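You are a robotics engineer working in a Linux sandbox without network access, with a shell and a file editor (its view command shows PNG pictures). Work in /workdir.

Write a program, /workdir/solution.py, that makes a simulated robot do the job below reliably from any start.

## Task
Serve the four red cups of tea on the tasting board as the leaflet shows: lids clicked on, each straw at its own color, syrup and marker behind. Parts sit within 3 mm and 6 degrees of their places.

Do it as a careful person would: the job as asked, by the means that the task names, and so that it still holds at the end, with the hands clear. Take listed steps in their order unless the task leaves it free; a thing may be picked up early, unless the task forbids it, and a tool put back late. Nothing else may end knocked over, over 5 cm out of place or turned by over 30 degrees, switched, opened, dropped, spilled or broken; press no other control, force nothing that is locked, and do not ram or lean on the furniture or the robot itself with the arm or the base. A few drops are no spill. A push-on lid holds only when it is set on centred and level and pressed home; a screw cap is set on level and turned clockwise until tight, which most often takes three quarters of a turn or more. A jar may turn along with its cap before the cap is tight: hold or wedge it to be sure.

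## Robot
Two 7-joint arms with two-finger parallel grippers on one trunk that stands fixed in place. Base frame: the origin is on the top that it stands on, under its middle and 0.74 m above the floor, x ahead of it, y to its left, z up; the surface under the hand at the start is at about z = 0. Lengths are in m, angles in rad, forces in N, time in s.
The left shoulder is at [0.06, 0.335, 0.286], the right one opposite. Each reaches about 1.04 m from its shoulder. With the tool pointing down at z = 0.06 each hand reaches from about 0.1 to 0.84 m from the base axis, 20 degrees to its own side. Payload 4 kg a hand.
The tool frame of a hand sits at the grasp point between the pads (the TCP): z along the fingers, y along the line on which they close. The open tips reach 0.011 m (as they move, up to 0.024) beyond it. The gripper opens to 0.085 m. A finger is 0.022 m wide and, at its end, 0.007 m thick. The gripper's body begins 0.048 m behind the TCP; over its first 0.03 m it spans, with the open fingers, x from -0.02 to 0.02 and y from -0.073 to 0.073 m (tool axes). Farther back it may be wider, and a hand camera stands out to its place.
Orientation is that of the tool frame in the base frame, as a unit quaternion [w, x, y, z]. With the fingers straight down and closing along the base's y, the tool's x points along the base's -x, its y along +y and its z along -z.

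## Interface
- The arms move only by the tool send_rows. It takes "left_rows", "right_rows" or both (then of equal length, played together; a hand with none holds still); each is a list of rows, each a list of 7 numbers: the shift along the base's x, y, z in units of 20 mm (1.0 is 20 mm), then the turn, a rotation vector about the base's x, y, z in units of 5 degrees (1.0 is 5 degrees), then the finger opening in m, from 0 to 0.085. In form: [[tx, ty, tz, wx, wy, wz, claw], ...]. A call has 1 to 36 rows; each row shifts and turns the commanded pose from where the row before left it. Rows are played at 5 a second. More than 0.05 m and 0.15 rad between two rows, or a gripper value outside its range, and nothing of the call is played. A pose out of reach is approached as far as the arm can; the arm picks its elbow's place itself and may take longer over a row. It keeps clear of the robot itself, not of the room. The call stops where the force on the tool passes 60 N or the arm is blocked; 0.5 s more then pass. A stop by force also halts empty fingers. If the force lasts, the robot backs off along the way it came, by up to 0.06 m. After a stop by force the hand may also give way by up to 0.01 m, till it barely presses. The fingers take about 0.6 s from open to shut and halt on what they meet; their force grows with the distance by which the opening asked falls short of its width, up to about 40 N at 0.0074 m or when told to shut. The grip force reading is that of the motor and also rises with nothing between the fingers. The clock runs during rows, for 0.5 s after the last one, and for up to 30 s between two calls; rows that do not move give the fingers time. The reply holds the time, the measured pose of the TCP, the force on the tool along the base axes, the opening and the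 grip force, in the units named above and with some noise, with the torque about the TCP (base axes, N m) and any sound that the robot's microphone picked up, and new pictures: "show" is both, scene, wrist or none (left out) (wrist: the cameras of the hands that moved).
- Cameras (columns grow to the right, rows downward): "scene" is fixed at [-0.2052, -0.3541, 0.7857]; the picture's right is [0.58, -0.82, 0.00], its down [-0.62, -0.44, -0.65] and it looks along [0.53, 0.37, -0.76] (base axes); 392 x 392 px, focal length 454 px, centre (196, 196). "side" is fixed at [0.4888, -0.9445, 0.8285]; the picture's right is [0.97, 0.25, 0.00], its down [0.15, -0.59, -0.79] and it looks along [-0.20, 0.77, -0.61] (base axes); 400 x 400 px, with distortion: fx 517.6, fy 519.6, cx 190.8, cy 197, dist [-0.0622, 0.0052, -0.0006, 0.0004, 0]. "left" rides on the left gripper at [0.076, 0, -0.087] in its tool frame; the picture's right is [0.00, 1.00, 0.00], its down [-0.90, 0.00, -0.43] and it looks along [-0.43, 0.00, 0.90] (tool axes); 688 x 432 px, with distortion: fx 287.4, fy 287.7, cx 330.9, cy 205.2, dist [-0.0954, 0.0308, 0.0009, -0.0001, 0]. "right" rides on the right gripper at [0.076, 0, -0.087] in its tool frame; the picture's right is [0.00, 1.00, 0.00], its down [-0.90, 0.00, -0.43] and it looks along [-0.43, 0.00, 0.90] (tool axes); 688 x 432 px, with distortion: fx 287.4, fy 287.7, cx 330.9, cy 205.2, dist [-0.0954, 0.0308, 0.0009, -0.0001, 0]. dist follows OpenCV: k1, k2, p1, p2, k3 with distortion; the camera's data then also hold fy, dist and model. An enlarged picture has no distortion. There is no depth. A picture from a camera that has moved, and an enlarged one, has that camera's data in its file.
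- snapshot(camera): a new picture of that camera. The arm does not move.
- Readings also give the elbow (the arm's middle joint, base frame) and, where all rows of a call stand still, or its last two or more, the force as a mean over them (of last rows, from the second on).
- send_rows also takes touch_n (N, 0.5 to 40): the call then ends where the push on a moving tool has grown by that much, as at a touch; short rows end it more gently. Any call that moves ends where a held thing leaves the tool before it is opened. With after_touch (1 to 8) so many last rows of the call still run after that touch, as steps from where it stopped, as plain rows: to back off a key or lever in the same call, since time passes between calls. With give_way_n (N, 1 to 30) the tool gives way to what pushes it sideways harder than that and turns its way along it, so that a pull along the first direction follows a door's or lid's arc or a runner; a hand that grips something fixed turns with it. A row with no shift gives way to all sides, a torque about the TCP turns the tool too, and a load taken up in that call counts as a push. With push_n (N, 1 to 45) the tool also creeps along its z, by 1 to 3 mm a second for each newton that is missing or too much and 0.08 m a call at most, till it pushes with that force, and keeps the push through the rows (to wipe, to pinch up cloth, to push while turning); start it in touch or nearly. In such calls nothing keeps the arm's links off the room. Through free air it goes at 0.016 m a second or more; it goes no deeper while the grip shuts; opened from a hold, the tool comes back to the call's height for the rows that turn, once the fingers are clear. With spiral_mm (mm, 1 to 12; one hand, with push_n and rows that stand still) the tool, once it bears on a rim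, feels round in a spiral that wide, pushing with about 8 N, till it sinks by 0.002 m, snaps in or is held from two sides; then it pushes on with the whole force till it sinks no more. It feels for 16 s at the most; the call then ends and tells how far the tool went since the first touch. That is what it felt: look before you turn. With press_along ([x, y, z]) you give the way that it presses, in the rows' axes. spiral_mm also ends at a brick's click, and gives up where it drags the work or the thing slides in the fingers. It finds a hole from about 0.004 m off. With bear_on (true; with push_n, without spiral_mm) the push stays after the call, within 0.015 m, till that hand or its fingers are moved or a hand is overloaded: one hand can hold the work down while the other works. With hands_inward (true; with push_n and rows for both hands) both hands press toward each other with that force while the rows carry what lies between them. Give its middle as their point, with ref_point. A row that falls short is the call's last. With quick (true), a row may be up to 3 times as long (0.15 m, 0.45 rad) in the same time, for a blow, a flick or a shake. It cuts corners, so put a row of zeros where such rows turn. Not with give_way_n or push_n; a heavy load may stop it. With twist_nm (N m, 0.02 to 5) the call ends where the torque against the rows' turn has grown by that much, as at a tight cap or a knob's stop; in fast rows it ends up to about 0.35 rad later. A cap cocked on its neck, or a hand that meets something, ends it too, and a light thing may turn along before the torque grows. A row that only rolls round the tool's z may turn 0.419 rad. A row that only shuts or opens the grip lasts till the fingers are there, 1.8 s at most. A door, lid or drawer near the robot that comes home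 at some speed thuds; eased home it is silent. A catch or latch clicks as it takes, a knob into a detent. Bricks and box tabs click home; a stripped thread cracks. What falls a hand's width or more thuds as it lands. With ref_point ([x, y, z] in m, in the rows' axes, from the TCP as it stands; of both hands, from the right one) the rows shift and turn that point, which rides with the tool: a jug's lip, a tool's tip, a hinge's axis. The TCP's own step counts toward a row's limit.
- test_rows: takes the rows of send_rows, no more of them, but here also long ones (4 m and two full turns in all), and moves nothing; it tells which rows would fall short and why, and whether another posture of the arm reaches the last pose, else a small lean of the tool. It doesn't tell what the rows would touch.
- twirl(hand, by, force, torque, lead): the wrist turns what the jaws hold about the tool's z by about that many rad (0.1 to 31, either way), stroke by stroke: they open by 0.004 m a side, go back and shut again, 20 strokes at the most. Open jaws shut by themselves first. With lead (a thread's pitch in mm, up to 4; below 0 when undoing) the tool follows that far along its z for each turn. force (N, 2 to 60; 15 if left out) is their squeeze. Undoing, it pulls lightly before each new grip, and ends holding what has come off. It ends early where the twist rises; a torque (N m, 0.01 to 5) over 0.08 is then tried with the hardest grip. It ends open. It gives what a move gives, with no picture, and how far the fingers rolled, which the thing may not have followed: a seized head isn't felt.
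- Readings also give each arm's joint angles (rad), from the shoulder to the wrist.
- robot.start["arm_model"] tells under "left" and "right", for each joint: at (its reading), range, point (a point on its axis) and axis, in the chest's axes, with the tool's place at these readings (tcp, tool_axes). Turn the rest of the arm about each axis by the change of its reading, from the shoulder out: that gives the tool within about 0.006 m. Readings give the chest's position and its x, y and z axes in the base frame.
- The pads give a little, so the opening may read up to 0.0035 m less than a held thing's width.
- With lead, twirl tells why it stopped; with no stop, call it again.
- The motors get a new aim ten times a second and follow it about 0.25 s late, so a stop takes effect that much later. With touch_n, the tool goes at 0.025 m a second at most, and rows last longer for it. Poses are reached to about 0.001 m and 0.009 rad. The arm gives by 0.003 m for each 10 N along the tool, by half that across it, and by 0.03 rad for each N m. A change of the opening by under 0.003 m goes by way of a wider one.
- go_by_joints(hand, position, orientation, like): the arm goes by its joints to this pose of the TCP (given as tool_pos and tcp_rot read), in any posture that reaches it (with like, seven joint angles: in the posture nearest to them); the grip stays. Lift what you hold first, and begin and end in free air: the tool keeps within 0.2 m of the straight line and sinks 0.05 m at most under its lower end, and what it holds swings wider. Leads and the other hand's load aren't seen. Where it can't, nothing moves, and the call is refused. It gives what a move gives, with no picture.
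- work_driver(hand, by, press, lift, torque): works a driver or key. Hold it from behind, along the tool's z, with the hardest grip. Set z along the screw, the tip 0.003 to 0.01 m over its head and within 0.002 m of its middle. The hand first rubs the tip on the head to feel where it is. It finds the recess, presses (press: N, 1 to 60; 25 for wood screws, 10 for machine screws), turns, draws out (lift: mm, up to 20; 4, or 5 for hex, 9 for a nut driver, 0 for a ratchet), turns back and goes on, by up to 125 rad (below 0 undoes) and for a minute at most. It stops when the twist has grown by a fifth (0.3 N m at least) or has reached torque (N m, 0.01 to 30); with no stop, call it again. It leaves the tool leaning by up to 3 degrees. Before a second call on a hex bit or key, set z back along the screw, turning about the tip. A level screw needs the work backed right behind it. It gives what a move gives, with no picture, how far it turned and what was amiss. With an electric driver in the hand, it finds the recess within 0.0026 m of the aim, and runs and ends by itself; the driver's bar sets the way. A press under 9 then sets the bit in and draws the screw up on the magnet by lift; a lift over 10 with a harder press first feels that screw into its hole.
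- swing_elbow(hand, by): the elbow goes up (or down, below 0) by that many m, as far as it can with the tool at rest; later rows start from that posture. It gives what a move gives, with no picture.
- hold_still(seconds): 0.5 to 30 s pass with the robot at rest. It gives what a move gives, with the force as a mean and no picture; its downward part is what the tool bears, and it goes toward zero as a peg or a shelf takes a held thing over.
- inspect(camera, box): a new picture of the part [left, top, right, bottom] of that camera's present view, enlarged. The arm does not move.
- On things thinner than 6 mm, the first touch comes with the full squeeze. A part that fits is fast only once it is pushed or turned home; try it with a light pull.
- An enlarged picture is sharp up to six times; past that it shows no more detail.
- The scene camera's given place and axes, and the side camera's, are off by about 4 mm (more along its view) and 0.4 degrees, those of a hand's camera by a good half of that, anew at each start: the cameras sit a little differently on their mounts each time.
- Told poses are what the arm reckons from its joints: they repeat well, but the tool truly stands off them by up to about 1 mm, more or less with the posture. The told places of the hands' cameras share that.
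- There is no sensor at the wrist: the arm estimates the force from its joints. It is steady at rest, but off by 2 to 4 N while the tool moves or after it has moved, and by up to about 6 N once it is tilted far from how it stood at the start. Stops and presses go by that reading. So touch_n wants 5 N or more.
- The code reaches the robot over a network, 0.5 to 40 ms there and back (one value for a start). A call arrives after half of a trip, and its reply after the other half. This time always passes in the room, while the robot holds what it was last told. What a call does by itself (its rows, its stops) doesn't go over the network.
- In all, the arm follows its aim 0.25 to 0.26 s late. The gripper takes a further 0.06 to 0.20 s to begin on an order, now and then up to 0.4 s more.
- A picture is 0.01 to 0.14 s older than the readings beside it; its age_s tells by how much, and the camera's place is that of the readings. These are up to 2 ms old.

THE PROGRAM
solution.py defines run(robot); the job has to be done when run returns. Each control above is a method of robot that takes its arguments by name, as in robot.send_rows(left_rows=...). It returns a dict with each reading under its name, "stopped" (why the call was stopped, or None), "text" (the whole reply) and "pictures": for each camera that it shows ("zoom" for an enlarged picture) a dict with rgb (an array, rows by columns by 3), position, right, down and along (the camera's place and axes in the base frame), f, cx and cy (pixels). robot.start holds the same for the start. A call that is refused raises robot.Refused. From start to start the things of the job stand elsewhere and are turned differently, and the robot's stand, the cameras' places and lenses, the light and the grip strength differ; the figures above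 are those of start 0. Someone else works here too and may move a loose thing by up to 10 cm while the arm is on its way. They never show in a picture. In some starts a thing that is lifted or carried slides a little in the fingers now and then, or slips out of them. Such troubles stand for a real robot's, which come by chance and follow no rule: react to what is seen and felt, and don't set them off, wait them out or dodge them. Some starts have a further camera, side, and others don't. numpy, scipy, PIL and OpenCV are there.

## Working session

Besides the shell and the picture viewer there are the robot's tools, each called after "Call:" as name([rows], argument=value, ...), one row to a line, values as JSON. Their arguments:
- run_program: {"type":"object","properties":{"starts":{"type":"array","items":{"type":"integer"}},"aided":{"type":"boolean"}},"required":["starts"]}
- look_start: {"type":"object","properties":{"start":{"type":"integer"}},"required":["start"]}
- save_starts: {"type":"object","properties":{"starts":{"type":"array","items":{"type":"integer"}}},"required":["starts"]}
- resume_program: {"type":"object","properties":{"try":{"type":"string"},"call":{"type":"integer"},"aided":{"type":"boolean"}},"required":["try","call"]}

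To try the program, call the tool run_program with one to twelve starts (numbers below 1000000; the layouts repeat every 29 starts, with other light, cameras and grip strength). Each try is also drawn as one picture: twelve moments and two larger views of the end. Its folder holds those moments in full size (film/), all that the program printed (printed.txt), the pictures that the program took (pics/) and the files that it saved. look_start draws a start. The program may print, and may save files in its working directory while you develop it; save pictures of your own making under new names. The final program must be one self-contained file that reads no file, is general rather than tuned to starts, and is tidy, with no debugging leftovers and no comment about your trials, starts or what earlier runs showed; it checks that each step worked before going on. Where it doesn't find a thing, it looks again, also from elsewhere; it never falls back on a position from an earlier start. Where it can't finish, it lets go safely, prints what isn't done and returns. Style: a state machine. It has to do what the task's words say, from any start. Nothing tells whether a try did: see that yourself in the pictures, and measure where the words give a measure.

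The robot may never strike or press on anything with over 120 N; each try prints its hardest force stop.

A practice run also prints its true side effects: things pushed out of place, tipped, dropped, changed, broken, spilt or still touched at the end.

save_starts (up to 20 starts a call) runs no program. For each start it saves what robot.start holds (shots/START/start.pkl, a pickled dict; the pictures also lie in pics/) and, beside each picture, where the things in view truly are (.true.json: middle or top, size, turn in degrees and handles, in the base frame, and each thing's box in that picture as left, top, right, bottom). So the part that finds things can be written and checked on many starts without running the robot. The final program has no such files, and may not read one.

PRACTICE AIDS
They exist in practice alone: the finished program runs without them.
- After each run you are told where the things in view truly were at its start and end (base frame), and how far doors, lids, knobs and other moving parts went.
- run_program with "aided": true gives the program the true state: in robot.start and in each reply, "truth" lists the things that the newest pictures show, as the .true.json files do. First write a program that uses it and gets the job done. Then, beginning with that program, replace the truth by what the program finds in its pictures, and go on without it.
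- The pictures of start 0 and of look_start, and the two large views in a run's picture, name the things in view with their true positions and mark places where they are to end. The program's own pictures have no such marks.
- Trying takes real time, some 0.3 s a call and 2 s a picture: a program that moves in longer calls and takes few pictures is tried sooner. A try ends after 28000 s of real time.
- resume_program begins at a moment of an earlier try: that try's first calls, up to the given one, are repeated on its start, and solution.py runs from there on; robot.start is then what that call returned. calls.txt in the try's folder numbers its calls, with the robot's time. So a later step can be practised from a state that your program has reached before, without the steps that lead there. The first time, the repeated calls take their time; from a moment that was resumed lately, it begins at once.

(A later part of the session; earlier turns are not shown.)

```bash
cd /workdir && cat src/h_planner.py src/d_kinds.py
```

```text
# ---------------------------------------------------------------------------------------------
# Choosing hands, poses and routes
# ---------------------------------------------------------------------------------------------

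YAWS = np.arange(24) * math.tau / 24
VEERS = (0.0, 0.03, 0.06, 0.1, 0.15, 0.22, 0.3)
LOOK_AHEAD = 0.055
MEETING_POINT = np.array([0.36, 0.0, 0.39])
SHUT = Grip(0.0, 0.0, 0.0, (0.0,), ())


def slant(hold):
    """The pitch of the hand at which a held part stands upright."""
    return math.atan2(hold.axes[0, 2], -hold.axes[2, 2])


def lies_across(hold):
    """Whether a part is held so that it can't be seated without a new grip."""
    return abs(slant(hold)) > 1.1


def gripped_height(hold):
    """How far up its axis a held part passes the fingertips."""
    return ((0, 0, 0.02) - hold.foot) @ hold.axes[:, 2]


def lean_toward(body, yaw):
    return math.atan2(body.axes[:, 2] @ level(yaw), body.axes[2, 2])


def gripping_yaws(body):
    """The yaws at which the fingers close square to the body's axis."""
    return bearing(body.axes[:, 2]) + YAWS[::12] if math.sin(body.lean) > 0.25 else YAWS


def pose_holding(hold, foot, yaw):
    """The pose in which a held part stands upright with its foot at this point."""
    pose = Pose(np.zeros(3), yaw, slant(hold))
    return pose.moved(foot - pose.carry(hold.foot))


def pose_gripping(hold, body, yaw):
    """The pose, at about this yaw, in which the hand has the body in this hold."""
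    yaw = max(gripping_yaws(body), key=lambda other: math.cos(other - yaw))
    pose = Pose(np.zeros(3), yaw, math.remainder(slant(hold) + lean_toward(body, yaw), math.tau))
    height = gripped_height(hold)
    return pose.moved(body.at(height) - pose.carry(hold.at(height)))


def frame_gripping(hold, body):
    """The one frame in which the hand has the body exactly in this hold."""
    axes = body.axes @ hold.axes.T
    return Frame(body.foot - axes @ hold.foot, axes)


def clearance(points, obstacles):
    middle = points.mean(0)
    reach = np.linalg.norm(points - middle, axis=1).max() + 0.03
    return min([0.03] + [obstacle.distance(points).min() for obstacle in obstacles
                         if obstacle.could_touch(middle, reach)])


def crowding(gap):
    """The cost of passing something by this gap."""
    return math.inf if gap < 0.0015 else (max(0.02 - gap, 0) / 0.008) ** 2


def way_into_the_open(body, heading, obstacles):
    """The shift at this heading that gives a lying body most room, or None if none helps."""
    axis = np.linspace(body.foot, body.at(body.shape.height), 9)
    shifts = np.outer(np.arange(0, 0.23, 0.02), level(heading))
    gaps = np.array([[obstacle.distance(axis + shift) for obstacle in obstacles
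                      if obstacle.top > axis[:, 2].min()] for shift in shifts])
    least = np.minimum(gaps[0].min(1), body.shape.radius + 0.005) - 0.001
    open_so_far = np.cumprod((gaps.min(2) > least).all(1))
    room = np.minimum(gaps.min(1), 0.03).mean(1) - 0.03 * np.linalg.norm(shifts, axis=1)
    gain = (room - room[0]) * open_so_far
    return shifts[gain.argmax()] if gain.max() > 0.002 else None


class Plan(NamedTuple):
    cost: float
    arm: Arm
    part: Part
    seat: Seat
    hold: Body
    grip: Grip
    yaw: float

    @property
    def hands_over(self):
        return lies_across(self.hold)

    def pick_pose(self):
        """Where the hand grips the part as it was last seen, just clear of the table."""
        pose = pose_gripping(self.hold, self.part.body, self.yaw)
        return pose.moved(max(0.0005 - pose.carry(self.grip.points)[:, 2].min(), 0) * UP)


class Nudge(NamedTuple):
    """The shut fingers come down behind or on a lying part and take it along by the shift."""
    cost: float
    arm: Arm
    part: Part
    pose: Pose
    shift: np.ndarray


class Planner:
    """Keeps the hands off the things on the table, the trunk and each other."""

    def __init__(self, scene, arms):
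        self.scene, self.arms = scene, arms

    def other(self, arm):
        return self.arms[1 - self.arms.index(arm)]

    def robot_gap(self, arm, pose, hand, other_pose):
        """The gap of a hand and its forearm to the trunk, both arms' stands and the other arm."""
        other = self.other(arm)
        elbow, wrist, _ = arm.posture(pose)
        other_elbow, other_wrist, _ = other.posture(other_pose)
        links = np.concatenate([np.linspace(elbow, wrist, 7), np.linspace(wrist, hand.mean(0), 4)])
        rods = [*TRUNK, *(Rod(at_height(a.shoulder, 0.0), a.shoulder, 0.053) for a in self.arms),
                Rod(other.shoulder, other_elbow, 0.07), Rod(other_elbow, other_wrist, 0.07),
                Rod(other_wrist, other_pose.pos, 0.1)]
        return min(min(rod.distance(hand).min(), rod.distance(links).min() - LINK_RADIUS)
                   for rod in rods)

    def site_cost(self, arm, pose, grip, obstacles, ahead=0.0):
        """The cost of working in this pose, and of looking from above it."""
        above = pose.moved(0.09 * UP + ahead * level(pose.yaw))
        cost = arm.posture(pose)[2] + 0.5 * arm.posture(above)[2]
        if cost < math.inf:
            hand = pose.carry(grip.points)
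            floor = hand[:, 2].min() + 0.002
            cost += crowding(clearance(hand, [o for o in (*obstacles, TABLE) if o.top > floor]))
        if cost < math.inf:
            gap = min(self.robot_gap(arm, p, p.carry(grip.points[::3]), self.other(arm).rest)
                      for p in (pose, above))
            cost += crowding(gap - 0.003)
        return cost

    def pick_cost(self, arm, part, pose, grip, obstacles):
        """The same for taking a part; a pose like one that has failed costs more."""
        return self.site_cost(arm, pose, grip, obstacles) + sum(
            6 * math.exp(math.cos(pose.yaw - failed.yaw) - 1 - apart(pose.pos, failed.pos) / 0.02)
            for failed in part.failed_picks)

    def pick_yaws(self, arm, part, hold, grip):
        """Costs and yaws for taking a part, the best first."""
        obstacles, ranked = self.scene.obstacles(part), []
        others = [p.body for p in self.scene.parts
                  if p is not part and apart(p.body.foot, part.body.foot) < 0.1]
        axis = np.linspace(part.body.at(0.03), part.body.at(part.kind.shape.height), 6)
        for yaw in gripping_yaws(part.body):
            pose = pose_gripping(hold, part.body, yaw)
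            hidden = sum(body.hides(axis, pose.carry(CAMERA_AT)).mean() for body in others)
            ranked.append((self.pick_cost(arm, part, pose, grip, obstacles) + 2 * hidden, yaw))
        return sorted(ranked)

    def place_yaws(self, arm, seat, part, hold, grip):
        """Costs and yaws for seating a held part, the best first."""
        if slant(hold) < -0.3:
            return [(math.inf, 0.0)]
        stack = [part, *(s.part for s in (seat.below, seat.below and seat.below.below) if s)]
        obstacles = self.scene.obstacles(*stack)
        foot = self.scene.target(seat).foot + seat.kind.home * UP
        return sorted((self.site_cost(arm, pose_holding(hold, foot, yaw), grip, obstacles,
                                      LOOK_AHEAD), yaw) for yaw in YAWS)

    def direct_plans(self, seats, parts, grip):
        """Ways to take a part by its top; one that can't be seated so is set down on the way."""
        kind = seats[0].kind
        for arm, pitch in itertools.product(self.arms, grip.pitches):
            hold = kind.hold(grip, pitch)
            places = [min(self.place_yaws(arm, seat, parts[0], hold, grip)[0][0],
                          30 if kind.stands_alone else 60) for seat in seats]
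            for part in parts:
                pick, yaw = self.pick_yaws(arm, part, hold, grip)[0]
                for seat, place in zip(seats, places):
                    yield Plan(pick + place + 2.5 * abs(pitch), arm, part, seat, hold, grip, yaw)

    def rescue_plans(self, seats, part, grip):
        """Ways to take a part as it lies, in order to pass it to the other hand."""
        kind, obstacles = part.kind, self.scene.obstacles(part)
        for arm, yaw, pitch, height, depth in itertools.product(
                self.arms, gripping_yaws(part.body), grip.pitches, grip.heights, grip.depths):
            hold = kind.hold(grip, pitch - lean_toward(part.body, yaw), height, depth)
            if lies_across(hold):
                pose = pose_gripping(hold, part.body, yaw)
                cost = (self.pick_cost(arm, part, pose, grip, obstacles) + 6 + 4 * abs(pitch)
                        + 20 * abs(height - kind.shape.height / 2) - 300 * depth)
                yield from (Plan(cost, arm, part, seat, hold, grip, yaw) for seat in seats)

    def plans(self, seats, parts):
        """All ways to bring the parts to the seats; tight or rare grips only where others fail."""
        kind, plans = parts[0].kind, []
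        for grip, tight in itertools.product(kind.grips, (False, True)):
            plans += self.direct_plans(seats, parts, grip.tight if tight else grip)
            for part in filter(lambda part: part.fallen and kind.lying_grip, parts):
                lying = kind.lying_grip
                plans += self.rescue_plans(seats, part, lying.tight if tight else lying)
            plans = [plan for plan in plans
                     if plan.cost < math.inf and plan.part.label == plan.seat.label]
            parts = [part for part in parts if all(plan.part is not part for plan in plans)]
            if not parts:
                break
        return plans

    def next_plan(self, seats, parts, active):
        """The cheapest move out of the cheapest way to fill the seats; stray parts go first."""
        costed = [plan._replace(cost=plan.cost + 0.4 * (plan.arm is not active)
                                + 2 * plan.part.setbacks[plan.arm] + 4 * plan.arm.glare
                                + apart(plan.part.body.foot, self.scene.target(plan.seat).foot))
                  for plan in self.plans(seats, parts)]
        options = {(plan.part, plan.seat): plan
                   for plan in sorted(costed, key=lambda plan: -plan.cost)}
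        ways = [[options[pair] for pair in zip(some_parts, some_seats) if pair in options]
                for some_parts in itertools.permutations(parts, min(len(parts), len(seats)))
                for some_seats in itertools.combinations(seats, len(some_parts))]
        way = min(ways, key=lambda plans: sum(plan.cost - 1000 for plan in plans))
        return min(way, key=lambda plan: (not plan.part.astray, plan.cost), default=None)

    def nudges(self, part, heading, along):
        """Ways to move a lying part at this heading, with the fingers that far from its rear end.

        Beside a wall, the fingers' edge will do.
        """
        body, obstacles = part.body, self.scene.obstacles(part)
        shift = way_into_the_open(body, heading, obstacles)
        if shift is None:
            return
        rear, front = sorted((body.foot, body.at(body.shape.height)), key=lambda end: end @ shift)
        floor = max(body.surface()[:, 2].min(), 0.0)
        spot = at_height(rear + along * unit(front - rear), floor + 0.001 + tip_reach(SHUT.opening))
        for arm, yaw, aside in itertools.product(self.arms, heading + YAWS[6::12],
                                                 np.linspace(-0.012, 0.012, 13)):
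            pose = Pose(spot + aside * level(yaw), yaw, 0.0)
            if self.site_cost(arm, pose, SHUT, obstacles) == math.inf:
                continue
            cost = max(self.site_cost(arm, pose.moved(share * shift), SHUT, obstacles)
                       for share in (0.0, 0.33, 0.67, 1.0))
            if cost < math.inf:
                yield Nudge(cost + 1000 * abs(aside) + part.setbacks[arm], arm, part, pose, shift)

    def next_nudge(self, parts):
        """The best way to get a long part that lies out of grasp into the open; pushes go first."""
        for part in filter(lambda part: part.may_roll, parts):
            on_top = np.linspace(0.02, part.kind.shape.height - 0.01, 4)
            for along, veer in itertools.product((-0.017, *on_top), VEERS):
                headings = {bearing(part.body.axes[:, 2]) + side * veer + back
                            for side in (-1, 1) for back in (0.0, math.pi)}
                nudges = [nudge for heading in headings
                          for nudge in self.nudges(part, heading, along)]
                if nudges:
                    return min(nudges, key=lambda nudge: nudge.cost)
        return None

    @staticmethod
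    def offers(arm, hold):
        """Poses in which a hand holds out a part with its top toward the other hand."""
        angle = slant(hold)
        for share, swing in itertools.product((0.5, 0.4, 0.6), (0.0, 0.3, -0.3)):
            yield Pose(MEETING_POINT, arm.sign * (math.copysign(math.pi / 2, angle) + swing),
                       share * angle)

    def taking_holds(self, plan, offered):
        """Holds in which the other hand can take the offered part and seat it, the best first.

        With the two hands crosswise, the taker's camera sees best how the part has slid; at a
        steep pitch the part's own top would hide its foot.
        """
        giver, taker, kind = plan.arm, self.other(plan.arm), plan.part.kind
        hand = spatial.cKDTree(giver.pos + hand_points(plan.grip.width) @ giver.axes.T)
        ranked = []
        for pitch in SEATING_PITCHES:
            upright = kind.hold(kind.grip, pitch)
            place = min(self.place_yaws(taker, plan.seat, plan.part, upright, kind.grip)[0][0], 30)
            for spin in YAWS[::6]:
                hold = replace(upright, axes=upright.axes @ turned(spin * UP))
                frame = frame_gripping(hold, offered)
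                gap = hand.query(frame.pos + kind.grip.points @ frame.axes.T)[0].min()
                parallel = abs(frame.axes[:, 1] @ giver.axes[:, 1])
                ranked.append((place + 2.5 * pitch + 5 * (pitch > 0.3) + crowding(gap)
                               + 8 * parallel - 0.3 * frame.axes[0, 0], hold))
        return [hold for cost, hold in sorted(ranked, key=lambda pair: pair[0]) if cost < math.inf]

    def way_out(self, part, held):
        """The least level shift that takes a held part from under the rims of the others."""
        rims = [other.block for other in self.scene.parts if other is not part and not other.fallen]
        shifts = (distance * level(yaw) for distance in np.arange(0, 0.03, 0.003) for yaw in YAWS)
        points = held.surface()
        return next((shift for shift in shifts if clearance(points + shift, rims) > 0.002), 0 * UP)

    def free_spots(self, plan, hold):
        """Poses that put the held part on the open table where it is easy to take up again."""
        obstacles = self.scene.obstacles(plan.part)
        cells = PLAN[::15, ::15].reshape(-1, 3).astype(float)
        bases = [Block(point, 0.3, 0.14) for point in (0 * UP, *(a.shoulder for a in self.arms))]
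        room = np.min([obstacle.distance(cells + 0.01 * UP) for obstacle in obstacles + bases], 0)
        off = np.linalg.norm(cells - self.scene.board.foot, axis=1)
        usable = (room > 0.044) & (cells[:, 0] > 0.1) & (off < 0.33)
        for cell in cells[usable][np.argsort((off - 5 * np.minimum(room, 0.08))[usable])]:
            poses = [Pose(cell + 0.025 * UP, yaw, 0.0) if lies_across(hold)
                     else pose_holding(hold, cell, yaw) for yaw in YAWS[::2]]
            costs = [self.site_cost(plan.arm, pose, plan.grip, obstacles) for pose in poses]
            if min(costs) < 2:
                yield poses[np.argmin(costs)]

    def route(self, arm, goal, points, obstacles):
        """Legs that go up, across and down, no higher than the points of the tool need."""
        start, other_pose = arm.pose, self.other(arm).pose
        for z in np.arange(min(start.pos[2], goal.pos[2]), 0.47, 0.025):
            ends = start.lifted_to(min(z + 0.1, max(z, goal.pos[2]))), goal.lifted_to(z)
            sweep = arm.sweep(*ends)
            poses = arm.steps(sweep, 0.8)[1:-1]
            in_reach = [arm.posture(pose)[2] < math.inf for pose in poses]
            if in_reach == sorted(in_reach) and all(
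                    clearance(pose.carry(points), obstacles) > 0.017
                    and self.robot_gap(arm, pose, pose.carry(points[::3]), other_pose) > 0.003
                    for pose in poses):
                legs = [arm.line(start, ends[0]), sweep, arm.line(ends[1], goal)]
                if arm.would_pass(legs):
                    return legs
        return None

    def vantages(self, arm, point, height, yaw):
        """Poses from which the camera sees the point from about this height and yaw, best first."""
        ranked = []
        offsets = [np.zeros(3)] + [distance * level(angle) for distance in (0.06, 0.13, 0.21, 0.3)
                                   for angle in YAWS[::3]]
        swings, pitches = (0.0, 0.3, -0.3, 0.6, -0.6, 1.0, -1.0), (0.0, 0.15, 0.3)
        for swing, pitch in itertools.product(swings, pitches):
            turn = Pose(np.zeros(3), yaw + swing, pitch)
            sight = turn.axes @ (-0.3, 0.0, 0.954)
            for offset in offsets:
                eye = at_height(point + offset, height)
                pose = turn.moved(eye - turn.carry(CAMERA_AT))
                cost = (abs(swing) + 0.5 * pitch + 3 * np.linalg.norm(offset)
                        + 8 * np.sum((unit(point - eye) - sight) ** 2))
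                ranked.append((cost + 3 * arm.posture(pose)[2], pose))
        other_pose, hand = self.other(arm).pose, hand_points(FULLY_OPEN)[::3]
        obstacles = self.scene.obstacles()
        return (pose for cost, pose in sorted(ranked, key=lambda pair: pair[0])
                if cost < math.inf and clearance(pose.carry(hand), obstacles) > 0.025
                and self.robot_gap(arm, pose, pose.carry(hand), other_pose) > 0.03)


# ---------------------------------------------------------------------------------------------
# The things of the job
# ---------------------------------------------------------------------------------------------

BOARD_TOP = 0.032
RING_SPOTS = [(0.0, 0.075 * (1.5 - index)) for index in range(4)]
BIG_HOLE_SPOT, SMALL_HOLE_SPOT = (0.068, 0.075), (0.068, -0.075)

RING = Shape((Circle(0.027, 0.0, inside=BLUER), Circle(0.0212, 0.0, inside=(1, -1, -1))))
BIG_HOLE = Shape((Circle(0.015, 0.0, inside=DARKER),))
SMALL_HOLE = Shape((Circle(0.0045, 0.0, inside=DARKER),))
BOARD = Shape((*(RING.circles[0]._replace(centre=spot) for spot in RING_SPOTS),
               BIG_HOLE.circles[0]._replace(centre=BIG_HOLE_SPOT),
               SMALL_HOLE.circles[0]._replace(centre=SMALL_HOLE_SPOT)))

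CUP = Shape((Circle(0.0245, 0.0455, ON_TOP, BRIGHTER), Circle(0.0215, 0.0462, ON_TOP, DARKER)),
            solid=((0.0, 0.015), (0.043, 0.0222), (0.044, 0.0245), (0.047, 0.0245)))
PINCHED_CUP = Shape((*(rim._replace(oval=0.02) for rim in CUP.circles),
                     Circle(0.0155, 0.0005, BOTTOM_END)),
                    (Wall(0.0155, 0.001, 0.025, flare=0.15),), CUP.solid)
LID = Shape((Circle(0.0266, 0.0, BOTTOM_RIM), Circle(0.0266, 0.009, TOP_RIM), Circle(0.023, 0.009),
             Circle(0.0053, 0.013, ON_TOP, DARKER), Circle(0.0255, 0.0075, ("none", "far")),
             Circle(0.0033, 0.0075, UNDERNEATH, DARKER)),
            solid=((0.0, 0.0266), (0.008, 0.0266), (0.0085, 0.0067), (0.013, 0.0067)),
            hollow_up_to=0.006)
STRAW = Shape((Circle(0.00295, 0.0005, BOTTOM_END), Circle(0.003, 0.0948, TOP_END)),
              (Wall(0.00295, 0.001, 0.095),), ((0.0, 0.003), (0.095, 0.003)))
BOTTLE = Shape((Circle(0.014, 0.002, BOTTOM_END), Circle(0.014, 0.0224, BAND),
                Circle(0.014, 0.0463, BAND), Circle(0.009, 0.0611, BAND),
                Circle(0.0089, 0.0753, TOP_END, DARKER)),
               (Wall(0.014, 0.002, 0.053), Wall(0.0089, 0.063, 0.075)),
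               ((0.0, 0.014), (0.053, 0.014), (0.0615, 0.009), (0.076, 0.009)))
MARKER = Shape((Circle(0.004, 0.002, BOTTOM_END), Circle(0.0109, 0.079, BOTTOM_END),
                Circle(0.0107, 0.0981, TOP_END)),
               (Wall(0.004, 0.003, 0.075), Wall(0.0109, 0.079, 0.098)),
               ((0.0, 0.004), (0.075, 0.004), (0.079, 0.011), (0.1, 0.011)))
```

```bash
cd /workdir && cat src/e_search.py; cat src/z_debug.py; cat build.sh sheet.py
```

```text
# ---------------------------------------------------------------------------------------------
# Searching the table: pictures are redrawn as seen from straight above
# ---------------------------------------------------------------------------------------------

CELL = 0.002
PLAN = np.stack(np.meshgrid(np.arange(-0.14, 0.62, CELL), np.arange(-0.8, 0.62, CELL), [0.0],
                            indexing="ij"), -1)[:, :, 0].astype(np.float32)
CUP_IN_RACK, STICK_IN_HOLDER = 0.025, 0.007


def from_above(view, image, z):
    """A picture, or a map of it, as it would lie on the level plane at this height."""
    return sample(image, view.lens.project(PLAN + z * UP))


def circle_kernel(radius):
    ticks = np.arange(-math.ceil(radius / CELL) - 1, math.ceil(radius / CELL) + 2) * CELL
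    x, y = np.meshgrid(ticks, ticks)
    weights = np.maximum(1 - np.abs(np.hypot(x, y) - radius) / CELL, 0)
    return weights / weights.sum(), np.arctan2(y, x)


def circle_mean(plan, radius):
    return cv2.filter2D(plan, -1, circle_kernel(radius)[0])


def circle_edge(plan, radius):
    """How much of the circle round each cell runs along an edge."""
    dx, dy = cv2.Sobel(plan, -1, 1, 0) / 4, cv2.Sobel(plan, -1, 0, 1) / 4
    power = dx * dx + dy * dy + 12 ** 2
    weights, angle = circle_kernel(radius)
    return (cv2.filter2D((dx * dx - dy * dy) / power, -1, weights * np.cos(2 * angle))
            + cv2.filter2D(2 * dx * dy / power, -1, weights * np.sin(2 * angle)))


def ring_likeness(view, z):
    """A likeness is a map of how well the thing would show, standing there at this height."""
    tint = from_above(view, view.colours.max(2), z)
    return circle_mean(tint, 0.024) - circle_mean(tint, 0.033)


def cup_likeness(view, z):
    white = from_above(view, view.smoothed(0.5).min(2), z + 0.046)
    red = from_above(view, view.tint(-5, 10, 0.6), z + 0.046)
    return ((circle_edge(white, 0.0255) + circle_edge(white, 0.0205)) / 2
            * (ramp(circle_mean(red, 0.03), 0.0, 0.15) if z == CUP_IN_RACK else 1))


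def lid_likeness(view, z):
    grey = view.smoothed(0.5).mean(2)
    top, boss = from_above(view, grey, z + 0.007), from_above(view, grey, z + 0.0105)
    hole = 1 - circle_mean(boss, 0.001) / (circle_mean(boss, 0.013) + 1)
    plain = 1 - ramp(circle_mean(from_above(view, view.hsv[..., 1], z + 0.007), 0.015), 0.15, 0.3)
    return (circle_edge(top, 0.027) + np.clip(ndimage.maximum_filter(hole, 3), 0, 0.4)) * plain


def straw_likeness(view, z):
    """One channel for each colour."""
    column = np.stack([from_above(view, view.colours, z + h) for h in np.linspace(0.029, 0.091, 5)])
    column = 0.5 * (column.mean(0) + column.min(0))
    return column - circle_mean(column, 0.008)


def marker_likeness(view, z):
    orange = view.tint(12, 30, 0.75)
    top, neck = (from_above(view, orange, z + height) for height in (0.099, 0.081))
    return (np.minimum(circle_mean(top, 0.007), circle_mean(neck, 0.007))
            - circle_mean(top, 0.017))


def bottle_likeness(view, z):
    brown = view.tint(12, 36, 0.6)
    cap = from_above(view, (1 - ramp(view.hsv[..., 2], 0.3, 0.5)) * (1 - brown), z + 0.075)
    shoulder = from_above(view, brown, z + 0.053)
    return (circle_mean(cap, 0.005)
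            * ramp(circle_mean(shoulder, 0.012) - circle_mean(shoulder, 0.026), 0.0, 0.5))


def combined(likeness, views, z, height=0.0):
    """The mean of a likeness over the views that show a thing of this height in each cell."""
    total = weights = 0
    for view in views:
        shown = cv2.blur(from_above(view, view.clear, z + 0.7 * height), (17, 17))
        distance2 = np.sum((PLAN + (z + 0.7 * height) * UP - view.lens.origin) ** 2, 2)
        weight = (ramp(shown, 0.7, 1.0) * 0.1 / distance2)[..., None]
        total, weights = total + weight * np.atleast_3d(likeness(view, z)), weights + weight
    return (total / np.maximum(weights, 0.1)).astype(np.float32)


def cell_of(point):
    return tuple(np.round((point - PLAN[0, 0])[:2] / CELL).astype(int))


def peaks(scores, count, least):
    """The best places on a map, at least 2 cm apart."""
    tops = np.argwhere((scores == ndimage.maximum_filter(scores, 21)) & (scores > least))
    tops = sorted(tops, key=lambda top: -scores[tuple(top)])
    return [PLAN[i, j].astype(float) for i, j in tops[:count]]


def bottle_paint(views, body):
    """How well one of the views shows brown glass with a pale label where the body is."""
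    def shown(view, tint, heights):
        return view.mean_at(view.tint(*tint), body.wall(heights, view.lens.origin))

    return max(math.sqrt(shown(view, (10, 38, 0.5), [0.018, 0.05, 0.055])
                         * shown(view, (38, 75, 0.2), [0.029, 0.035, 0.041])) for view in views)


def colours_at(views, points):
    """How much of each of the four colours the views show at these points."""
    return dict(zip(HUES, sum(view.mean_at(view.colours, points) for view in views)))


# ---------------------------------------------------------------------------------------------
# Finding a part that has fallen and may lie in any way
# ---------------------------------------------------------------------------------------------

def standing_out(image, sigma):
    return np.maximum(image - cv2.GaussianBlur(image, (0, 0), sigma), 0)


class Mark(NamedTuple):
    """A map of a picture, and where on a part it should be high: up the axis, and out from it."""
    image: np.ndarray
    heights: tuple
    radius: float = 0.0


def square(side):
    return np.ones((2 * round(side / 2) + 1,) * 2)


def lid_marks(view, mm, _):
    """The dark hole in a pale disc; mm is the size of a millimetre in the picture."""
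    grey = cv2.GaussianBlur(view.hsv[..., 2], (0, 0), 1.2 * mm)
    dot = 1 - grey / (cv2.morphologyEx(grey, cv2.MORPH_CLOSE, square(12 * mm)) + 0.01)
    plain = 1 - ramp(cv2.blur(view.hsv[..., 1] * view.hsv[..., 2], square(18 * mm).shape), 0.1, 0.2)
    return [Mark(cv2.dilate(ramp(dot, 0.0, 0.4), square(2.5 * mm)) * plain, (0.0095,))]


def straw_marks(view, mm, colour):
    """A streak of the colour, and the glare on it."""
    streak = ramp(standing_out(view.colours[..., list(HUES).index(colour)], 7 * mm), 0.0, 0.4)
    glare = view.clipped * cv2.dilate(streak, square(5 * mm))
    return [Mark(np.maximum(streak, glare), tuple(np.linspace(0.004, 0.091, 9)))]


def bottle_marks(view, *_):
    """A pale label on brown glass, and a dark cap."""
    brown, light = view.tint(12, 36, 0.6), ramp(view.hsv[..., 2], 0.3, 0.5)
    label = np.maximum(view.tint(36, 75, 0.14) * light, 0.5 * view.clipped)
    return [Mark(label, (0.03, 0.039), 0.013),
            Mark(brown, (0.012, 0.052), 0.012), Mark((1 - light) * (1 - brown), (0.07,))]


def marker_marks(view, mm, _):
    """An orange head on a wooden stem; glare turns the one yellow and the other white."""
    head = np.maximum(view.tint(12, 30, 0.75), view.clipped * view.tint(12, 55, 0.4))
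    return [Mark(standing_out(head, 20 * mm), (0.084, 0.094)),
            Mark(np.maximum(view.tint(20, 50, 0.2), 0.5 * view.clipped), (0.01, 0.035, 0.06))]


def axes_facing(directions, toward):
    """Axes with these directions as their last, and their first turned toward a point of view."""
    beside = unit(np.cross(directions, toward))
    return np.stack([np.cross(beside, directions), beside, directions], -1)


class Sweep:
    """Tries out a great many poses of a shape against some views, and breeds the best."""

    def __init__(self, shape, views, marks):
        self.shape, self.views, self.marks = shape, views, marks
        self.anchor = np.mean(marks[0][0].heights)
        outlines = (Body(shape, np.zeros(3)).outline(np.array([1.0, 0.0, z])) for z in (-0.7, 0.7))
        self.outlines = np.stack([rows[np.linspace(0, len(rows) - 1, 48).astype(int)]
                                  for rows in outlines])
        self.outlines[:, :, 0] -= self.anchor * UP

    def seeds(self, centre, reach, blocks):
        """The points near the centre, outside the blocks, where the views show the first mark."""
        ticks = np.arange(-reach, reach, 0.003)
        plane = np.stack(np.meshgrid(ticks + centre[0], ticks + centre[1], [0.0]), -1)[:, :, 0]
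        points, scores = [], []
        for z in np.arange(max(centre[2] - reach, 0.003), min(centre[2] + reach, 0.13), 0.004):
            layer, marked, shown = plane + z * UP, 0, 0
            for view, marks in zip(self.views, self.marks):
                pixels = view.lens.project(layer)
                clear = sample(view.clear, pixels)
                marked, shown = marked + clear * sample(marks[0].image, pixels), shown + clear
            points.append(layer.reshape(-1, 3))
            scores.append((marked / (shown + 1)).ravel())
        best = np.concatenate(points)[np.argsort(-np.concatenate(scores))[:6000]]
        free = np.min([block.distance(best) for block in blocks], 0) > 0
        return best[np.argsort(~free, kind="stable")[:500]]

    def paint(self, points, directions):
        """For each view, how well the marks show along an axis with its anchor at the points."""
        def shown(lens, mark):
            facing = axes_facing(directions, lens.origin - points)[..., 0]
            spots = ((points + mark.radius * facing)[:, None]
                     + np.subtract(mark.heights, self.anchor)[:, None] * directions[:, None])
            return sample(mark.image, lens.project(spots)).mean(1)

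        return [np.prod([shown(view.lens, mark) for mark in marks], 0) ** (1 / len(marks))
                for view, marks in zip(self.views, self.marks)]

    def paint_on(self, body):
        """How well the marks show on a body, in the best view that has it in sight."""
        anchor = body.at(self.anchor)[None]
        return np.max(np.multiply(self.paint(anchor, body.axes[None, :, 2]),
                                  [view.shows(anchor, TRUNK) for view in self.views]))

    def scores(self, points, directions, blur):
        """How well the shape shows with its anchor at the points and its axis in the directions."""
        total = weights = 0
        for view, paint in zip(self.views, self.paint(points, directions)):
            lens = view.lens
            toward = lens.origin - points
            outline = self.outlines[(np.sum(directions * toward, 1) > 0).astype(int)]
            axes = axes_facing(directions, toward).transpose(0, 2, 1)
            pixels, aside, outside = (
                lens.project(points[:, None] + (outline[:, :, 0] + step) @ axes)
                for step in (0, 0.001 * outline[:, :, 1], 0.001 * outline[:, :, 2]))
            normals = unit((aside - pixels)[..., ::-1] * (1, -1))
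            normals *= np.sign(np.sum(normals * (outside - pixels), -1))[..., None]
            edges = view.edges_at(pixels, normals, outline[:, :, 3],
                                  blur * view.pixels_per_metre(points.mean(0)))
            shown = view.shows(points)
            total = total + shown * (0.5 * paint + edges.mean(1))
            weights = weights + shown
        return total / (weights + 1)

    def best(self, seeds, count):
        """The likeliest bodies that have their anchor near one of the seeds."""
        random, lever = np.random.default_rng(0), max(self.shape.height / 2, self.shape.radius)
        points = random.choice(seeds, 30000)
        directions = unit(random.normal(size=points.shape))
        for spread, kinds in ((1.0, 100), (0.6, 40), (0.35, 20), (0.2, count)):
            order = np.argsort(-self.scores(points, directions, 0.002 * spread))
            cells = np.round(np.c_[points / 0.02, directions / 0.5])[order]
            chosen = order[np.sort(np.unique(cells, axis=0, return_index=True)[1])[:kinds]]
            parents = points[chosen], directions[chosen]
            points, directions = (np.repeat(values, 8000 // kinds, 0) for values in parents)
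            shift, turn = random.normal(size=(2, *points.shape)) * spread
            along = np.sum(shift * directions, 1, keepdims=True) * directions
            points = points + 0.002 * shift + 0.05 * self.shape.height * along
            directions = unit(directions + 0.003 / lever * turn)
        return [Body(self.shape, point - self.anchor * axis, axes_facing(axis, (1, 0.1, 0.01)))
                for point, axis in zip(*parents)]




# ---- debug ----
import pickle, time, traceback
_log = open('log.txt', 'w'); _G = {'truth': {}, 'n': 0, 'clock': 0, 'job': None, 'views': [], 'state': ''}
def L(*a): _print(f"{_G['clock']:6.1f}", *a, file=_log, flush=True)
def _mm(v): return np.round(np.asarray(v, float) * 1000, 1).tolist()
_print = print
def print(*a): _print(*a); L('!!', *a)
class _Robot:
    def __init__(s, r): s.r = r; s.start = r.start; s.Refused = r.Refused; s.note(r.start)
    def note(s, rep):
        _G['clock'] = rep.get('clock', _G['clock'])
        if rep.get('truth'): _G['truth'] = rep['truth']
    def __getattr__(s, name):
        def call(**k):
            _G['n'] += 1
            if _G['n'] > 1600: raise RuntimeError('call cap')
            try: rep = getattr(s.r, name)(**k)
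            except s.Refused as e: L(f"   #{_G['n']} REFUSED", name, str(e)[:200]); raise
            s.note(rep)
            if name == 'test_rows':
                if 'fall short' in rep['text'] and _G.get('lt') != _G['clock']: _G['lt'] = _G['clock']; L('   test:', rep['text'][:200].replace('\n', ' | '))
                return rep
            extra = [l for l in rep['text'].split('\n') if not l.startswith(('clock', 'left', 'right', 'chest'))]
            if name == 'send_rows':
                sd = 'left' if 'left_rows' in k else 'right'; rows = k[sd + '_rows']
                L(f"   #{_G['n']} {sd[0]} {len(rows)}r", _mm(rep[sd + '_tool_pos']), 'F', rep[sd + '_contact_force'], 'w', rep[sd + '_width'], rep[sd + '_grip_force'], 'el', round(rep[sd + '_elbow'][2], 2), np.round(rep[sd + '_joint angles'], 2).tolist() if len(rows) > 9 else '', {x: k[x] for x in k if 'rows' not in x} or '', ' | '.join(extra).replace('the force on the tool changed by as much as was asked', 'TOUCH').replace("; the commanded pose now lies on the row's line as far along as the tool got", '')[:200])
            elif name in ('swing_elbow', 'go_by_joints'):
                sd = k['hand']; L(f"   #{_G['n']} {name}", k.get('by', ''), _mm(rep[sd + '_tool_pos']), 'el', rep[sd + '_elbow'], np.round(rep[sd + '_joint angles'], 2).tolist(), ' | '.join(extra)[:200])
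            return rep
        return call
def _near(body):
    name = {CUP: 'sample cup', PINCHED_CUP: 'sample cup', LID: 'cup lid', STRAW: 'straw', BOTTLE: 'bottle', MARKER: 'marker', BOARD: 'board'}.get(body.shape)
    c = body.at(body.shape.height / 2)
    ts = [t for t in _G['truth'] or [] if name and name in t['name']]
    if not ts: return ''
    t = min(ts, key=lambda t: np.linalg.norm(t['centre'] - c))
    return f"true {_mm(t['centre'])} tilt {t['tilt']} err {_mm(c - t['centre'])}"
_names = {CUP: 'cup', PINCHED_CUP: 'pcup', LID: 'lid', STRAW: 'straw', BOTTLE: 'bottle', MARKER: 'marker', BOARD: 'board', RING: 'ring', BIG_HOLE: 'big', SMALL_HOLE: 'small'}
_fit = fit
def fit(body, views, freedom, pivot=None, blockers=()):
    r = _fit(body, views, freedom, pivot, blockers)
    if _G['state'] not in ('survey',) and not _G.get('quiet'):
        L('   fit', _names[body.shape], [v.n for v in views], round(float(r.support), 2), _mm(r.body.foot), 'd', _mm(r.body.foot - body.foot), 'lean', np.round(np.degrees(r.body.axes[:2, 2]), 1).tolist(), _near(r.body))
        _G['fits'].append((_G['state'], _names[body.shape], [v.n for v in views], r.body.foot, r.body.axes, r.support, body.foot, body.axes))
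    return r
_G['fits'] = []
_sightings, _standing = Scene.sightings, Scene.standing
def _st(self, *a):
    _G['quiet'] = True; r = _standing(self, *a); _G['quiet'] = False
    return r
def _si(self, part, views, centre, reach, hints):
    _G['quiet'] = True; r = list(_sightings(self, part, views, centre, reach, hints)); _G['quiet'] = False
    _G.setdefault('finds', []).append(dict(kind=part.kind.name, label=part.label, views=[v.n for v in views], centre=centre, reach=reach, hints=[(h.foot, h.axes) for h in hints], truth=_G['truth'],
        board=(self.board.foot, self.board.axes), stands=[vars(b) for b in self.stands], parts=[(p.kind.name, p.label, p.body.foot, p.body.axes) for p in self.parts]))
    for s in r[:3 if reach > 0.1 else 1]:
        L('   sight', reach, part.kind.name, [v.n for v in views], round(float(s.support), 2), _mm(s.body.middle), 'lean', round(math.degrees(s.body.lean)), _near(s.body))
    if r: _G['fits'].append((_G['state'], _names[r[0].body.shape], [v.n for v in views], r[0].body.foot, r[0].body.axes, r[0].support, 0, 0))
    return iter(r)
Scene.sightings, Scene.standing = _si, _st
_cc = Scene.check_colour
def _cl(self, straw, view):
    L('   colour', straw.label, {k: round(float(v), 2) for k, v in colours_at([view], np.linspace(straw.body.at(0.03), straw.body.at(0.09), 12)).items()})
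    return _cc(self, straw, view)
Scene.check_colour = _cl
_vinit = View.__init__
def _vi(self, picture, arm):
    _vinit(self, picture, arm); self.n = len(_G['views'])
    p = {k: v for k, v in picture.items() if k != 'rgb'}
    _G['views'].append(dict(pic=p, png=cv2.imencode('.png', picture['rgb'])[1], side=arm.side, pos=arm.pos, axes=arm.axes, width=arm.width, truth=_G['truth'], state=_G['state'], call=_G['n']))
View.__init__ = _vi
def _wrap(name):
    f = getattr(Job, name)
    def g(self):
        _G['state'] = name; p = self.plan; _G[name] = _G.get(name, 0) + 1
        L(name.upper(), *([p.seat.name, p.arm.side, 'cost', round(p.cost, 1), 'yaw', round(p.yaw, 2), 'slant', round(slant(p.hold), 2), 'h', round(gripped_height(p.hold), 3), _mm(p.part.body.foot), 'lean', round(p.part.body.lean, 2)] if name == 'approach' else []))
        r = f(self)
        if name == 'survey':
            for a in self.arms: L('   fix', a.side, _mm(a.camera_fix), a.colour_gains.round(2))
            for q in self.scene.parts: L('   part', q.kind.name, q.label, _mm(q.body.foot))
        return r
    setattr(Job, name, g)
_np = Planner.next_plan
def _npl(self, seats, parts, active):
    r = _np(self, seats, parts, active)
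    for p in parts:
        if p.astray and (not r or not r.part.astray):
            L('   NOPLAN', p.kind.name, _mm(p.body.middle), 'lean', round(math.degrees(p.body.lean)))
            sc = self.scene; _G.setdefault('noplan', []).append(dict(part=sc.parts.index(p), seated=[sc.parts.index(s.part) if s.part else None for s in sc.seats], board=(sc.board.foot, sc.board.axes), parts=[(q.kind.name, q.label, q.body.foot, q.body.axes) for q in sc.parts], view=len(_G['views']) - 1))
    return r
Planner.next_plan = _npl
for _s in State:
    if _s is not State.DONE: _wrap(_s.name.lower())
def run(robot):
    robot = _Robot(robot); job = _G['job'] = Job(robot); t = time.process_time()
    try: job.run()
    except Exception: L(traceback.format_exc()); _print(traceback.format_exc()[-600:])
    _print(_verdict(robot, job))
    _print('calls', _G['n'], 'views', len(_G['views']), 'clock', _G['clock'], 'cpu', round(time.process_time() - t), 'setbacks', job.setbacks)
    pickle.dump(dict(views=_G['views'], fits=_G['fits'], finds=_G.get('finds', []), noplan=_G.get('noplan', []), fix={a.side: a.camera_fix for a in job.arms}, gains={a.side: a.colour_gains for a in job.arms}), open('dump.pkl', 'wb'))

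def _verdict(robot, job):
    return 'searches %d' % _G.get('search', 0)
#!/bin/bash
# build.sh [extra pieces...] : joins the source pieces into solution.py
cd /workdir; cat src/[a-k]_*.py "$@" > solution.py; cat src/[a-k]_*.py > sol.py
import sys,numpy as np
from PIL import Image,ImageDraw
def sheet(paths,out,cols,scale=1,labels=None):
    ims=[Image.open(p).convert('RGB') if isinstance(p,str) else Image.fromarray(p) for p in paths]
    ims=[i.resize((int(i.width*scale),int(i.height*scale)),Image.LANCZOS) for i in ims]
    w=max(i.width for i in ims);h=max(i.height for i in ims)
    rows=(len(ims)+cols-1)//cols
    S=Image.new('RGB',(w*cols,h*rows))
    for k,i in enumerate(ims):
        S.paste(i,((k%cols)*w,(k//cols)*h))
        if labels: ImageDraw.Draw(S).text(((k%cols)*w+3,(k//cols)*h+3),str(labels[k]),fill=(255,0,255))
    S.save(out)
```

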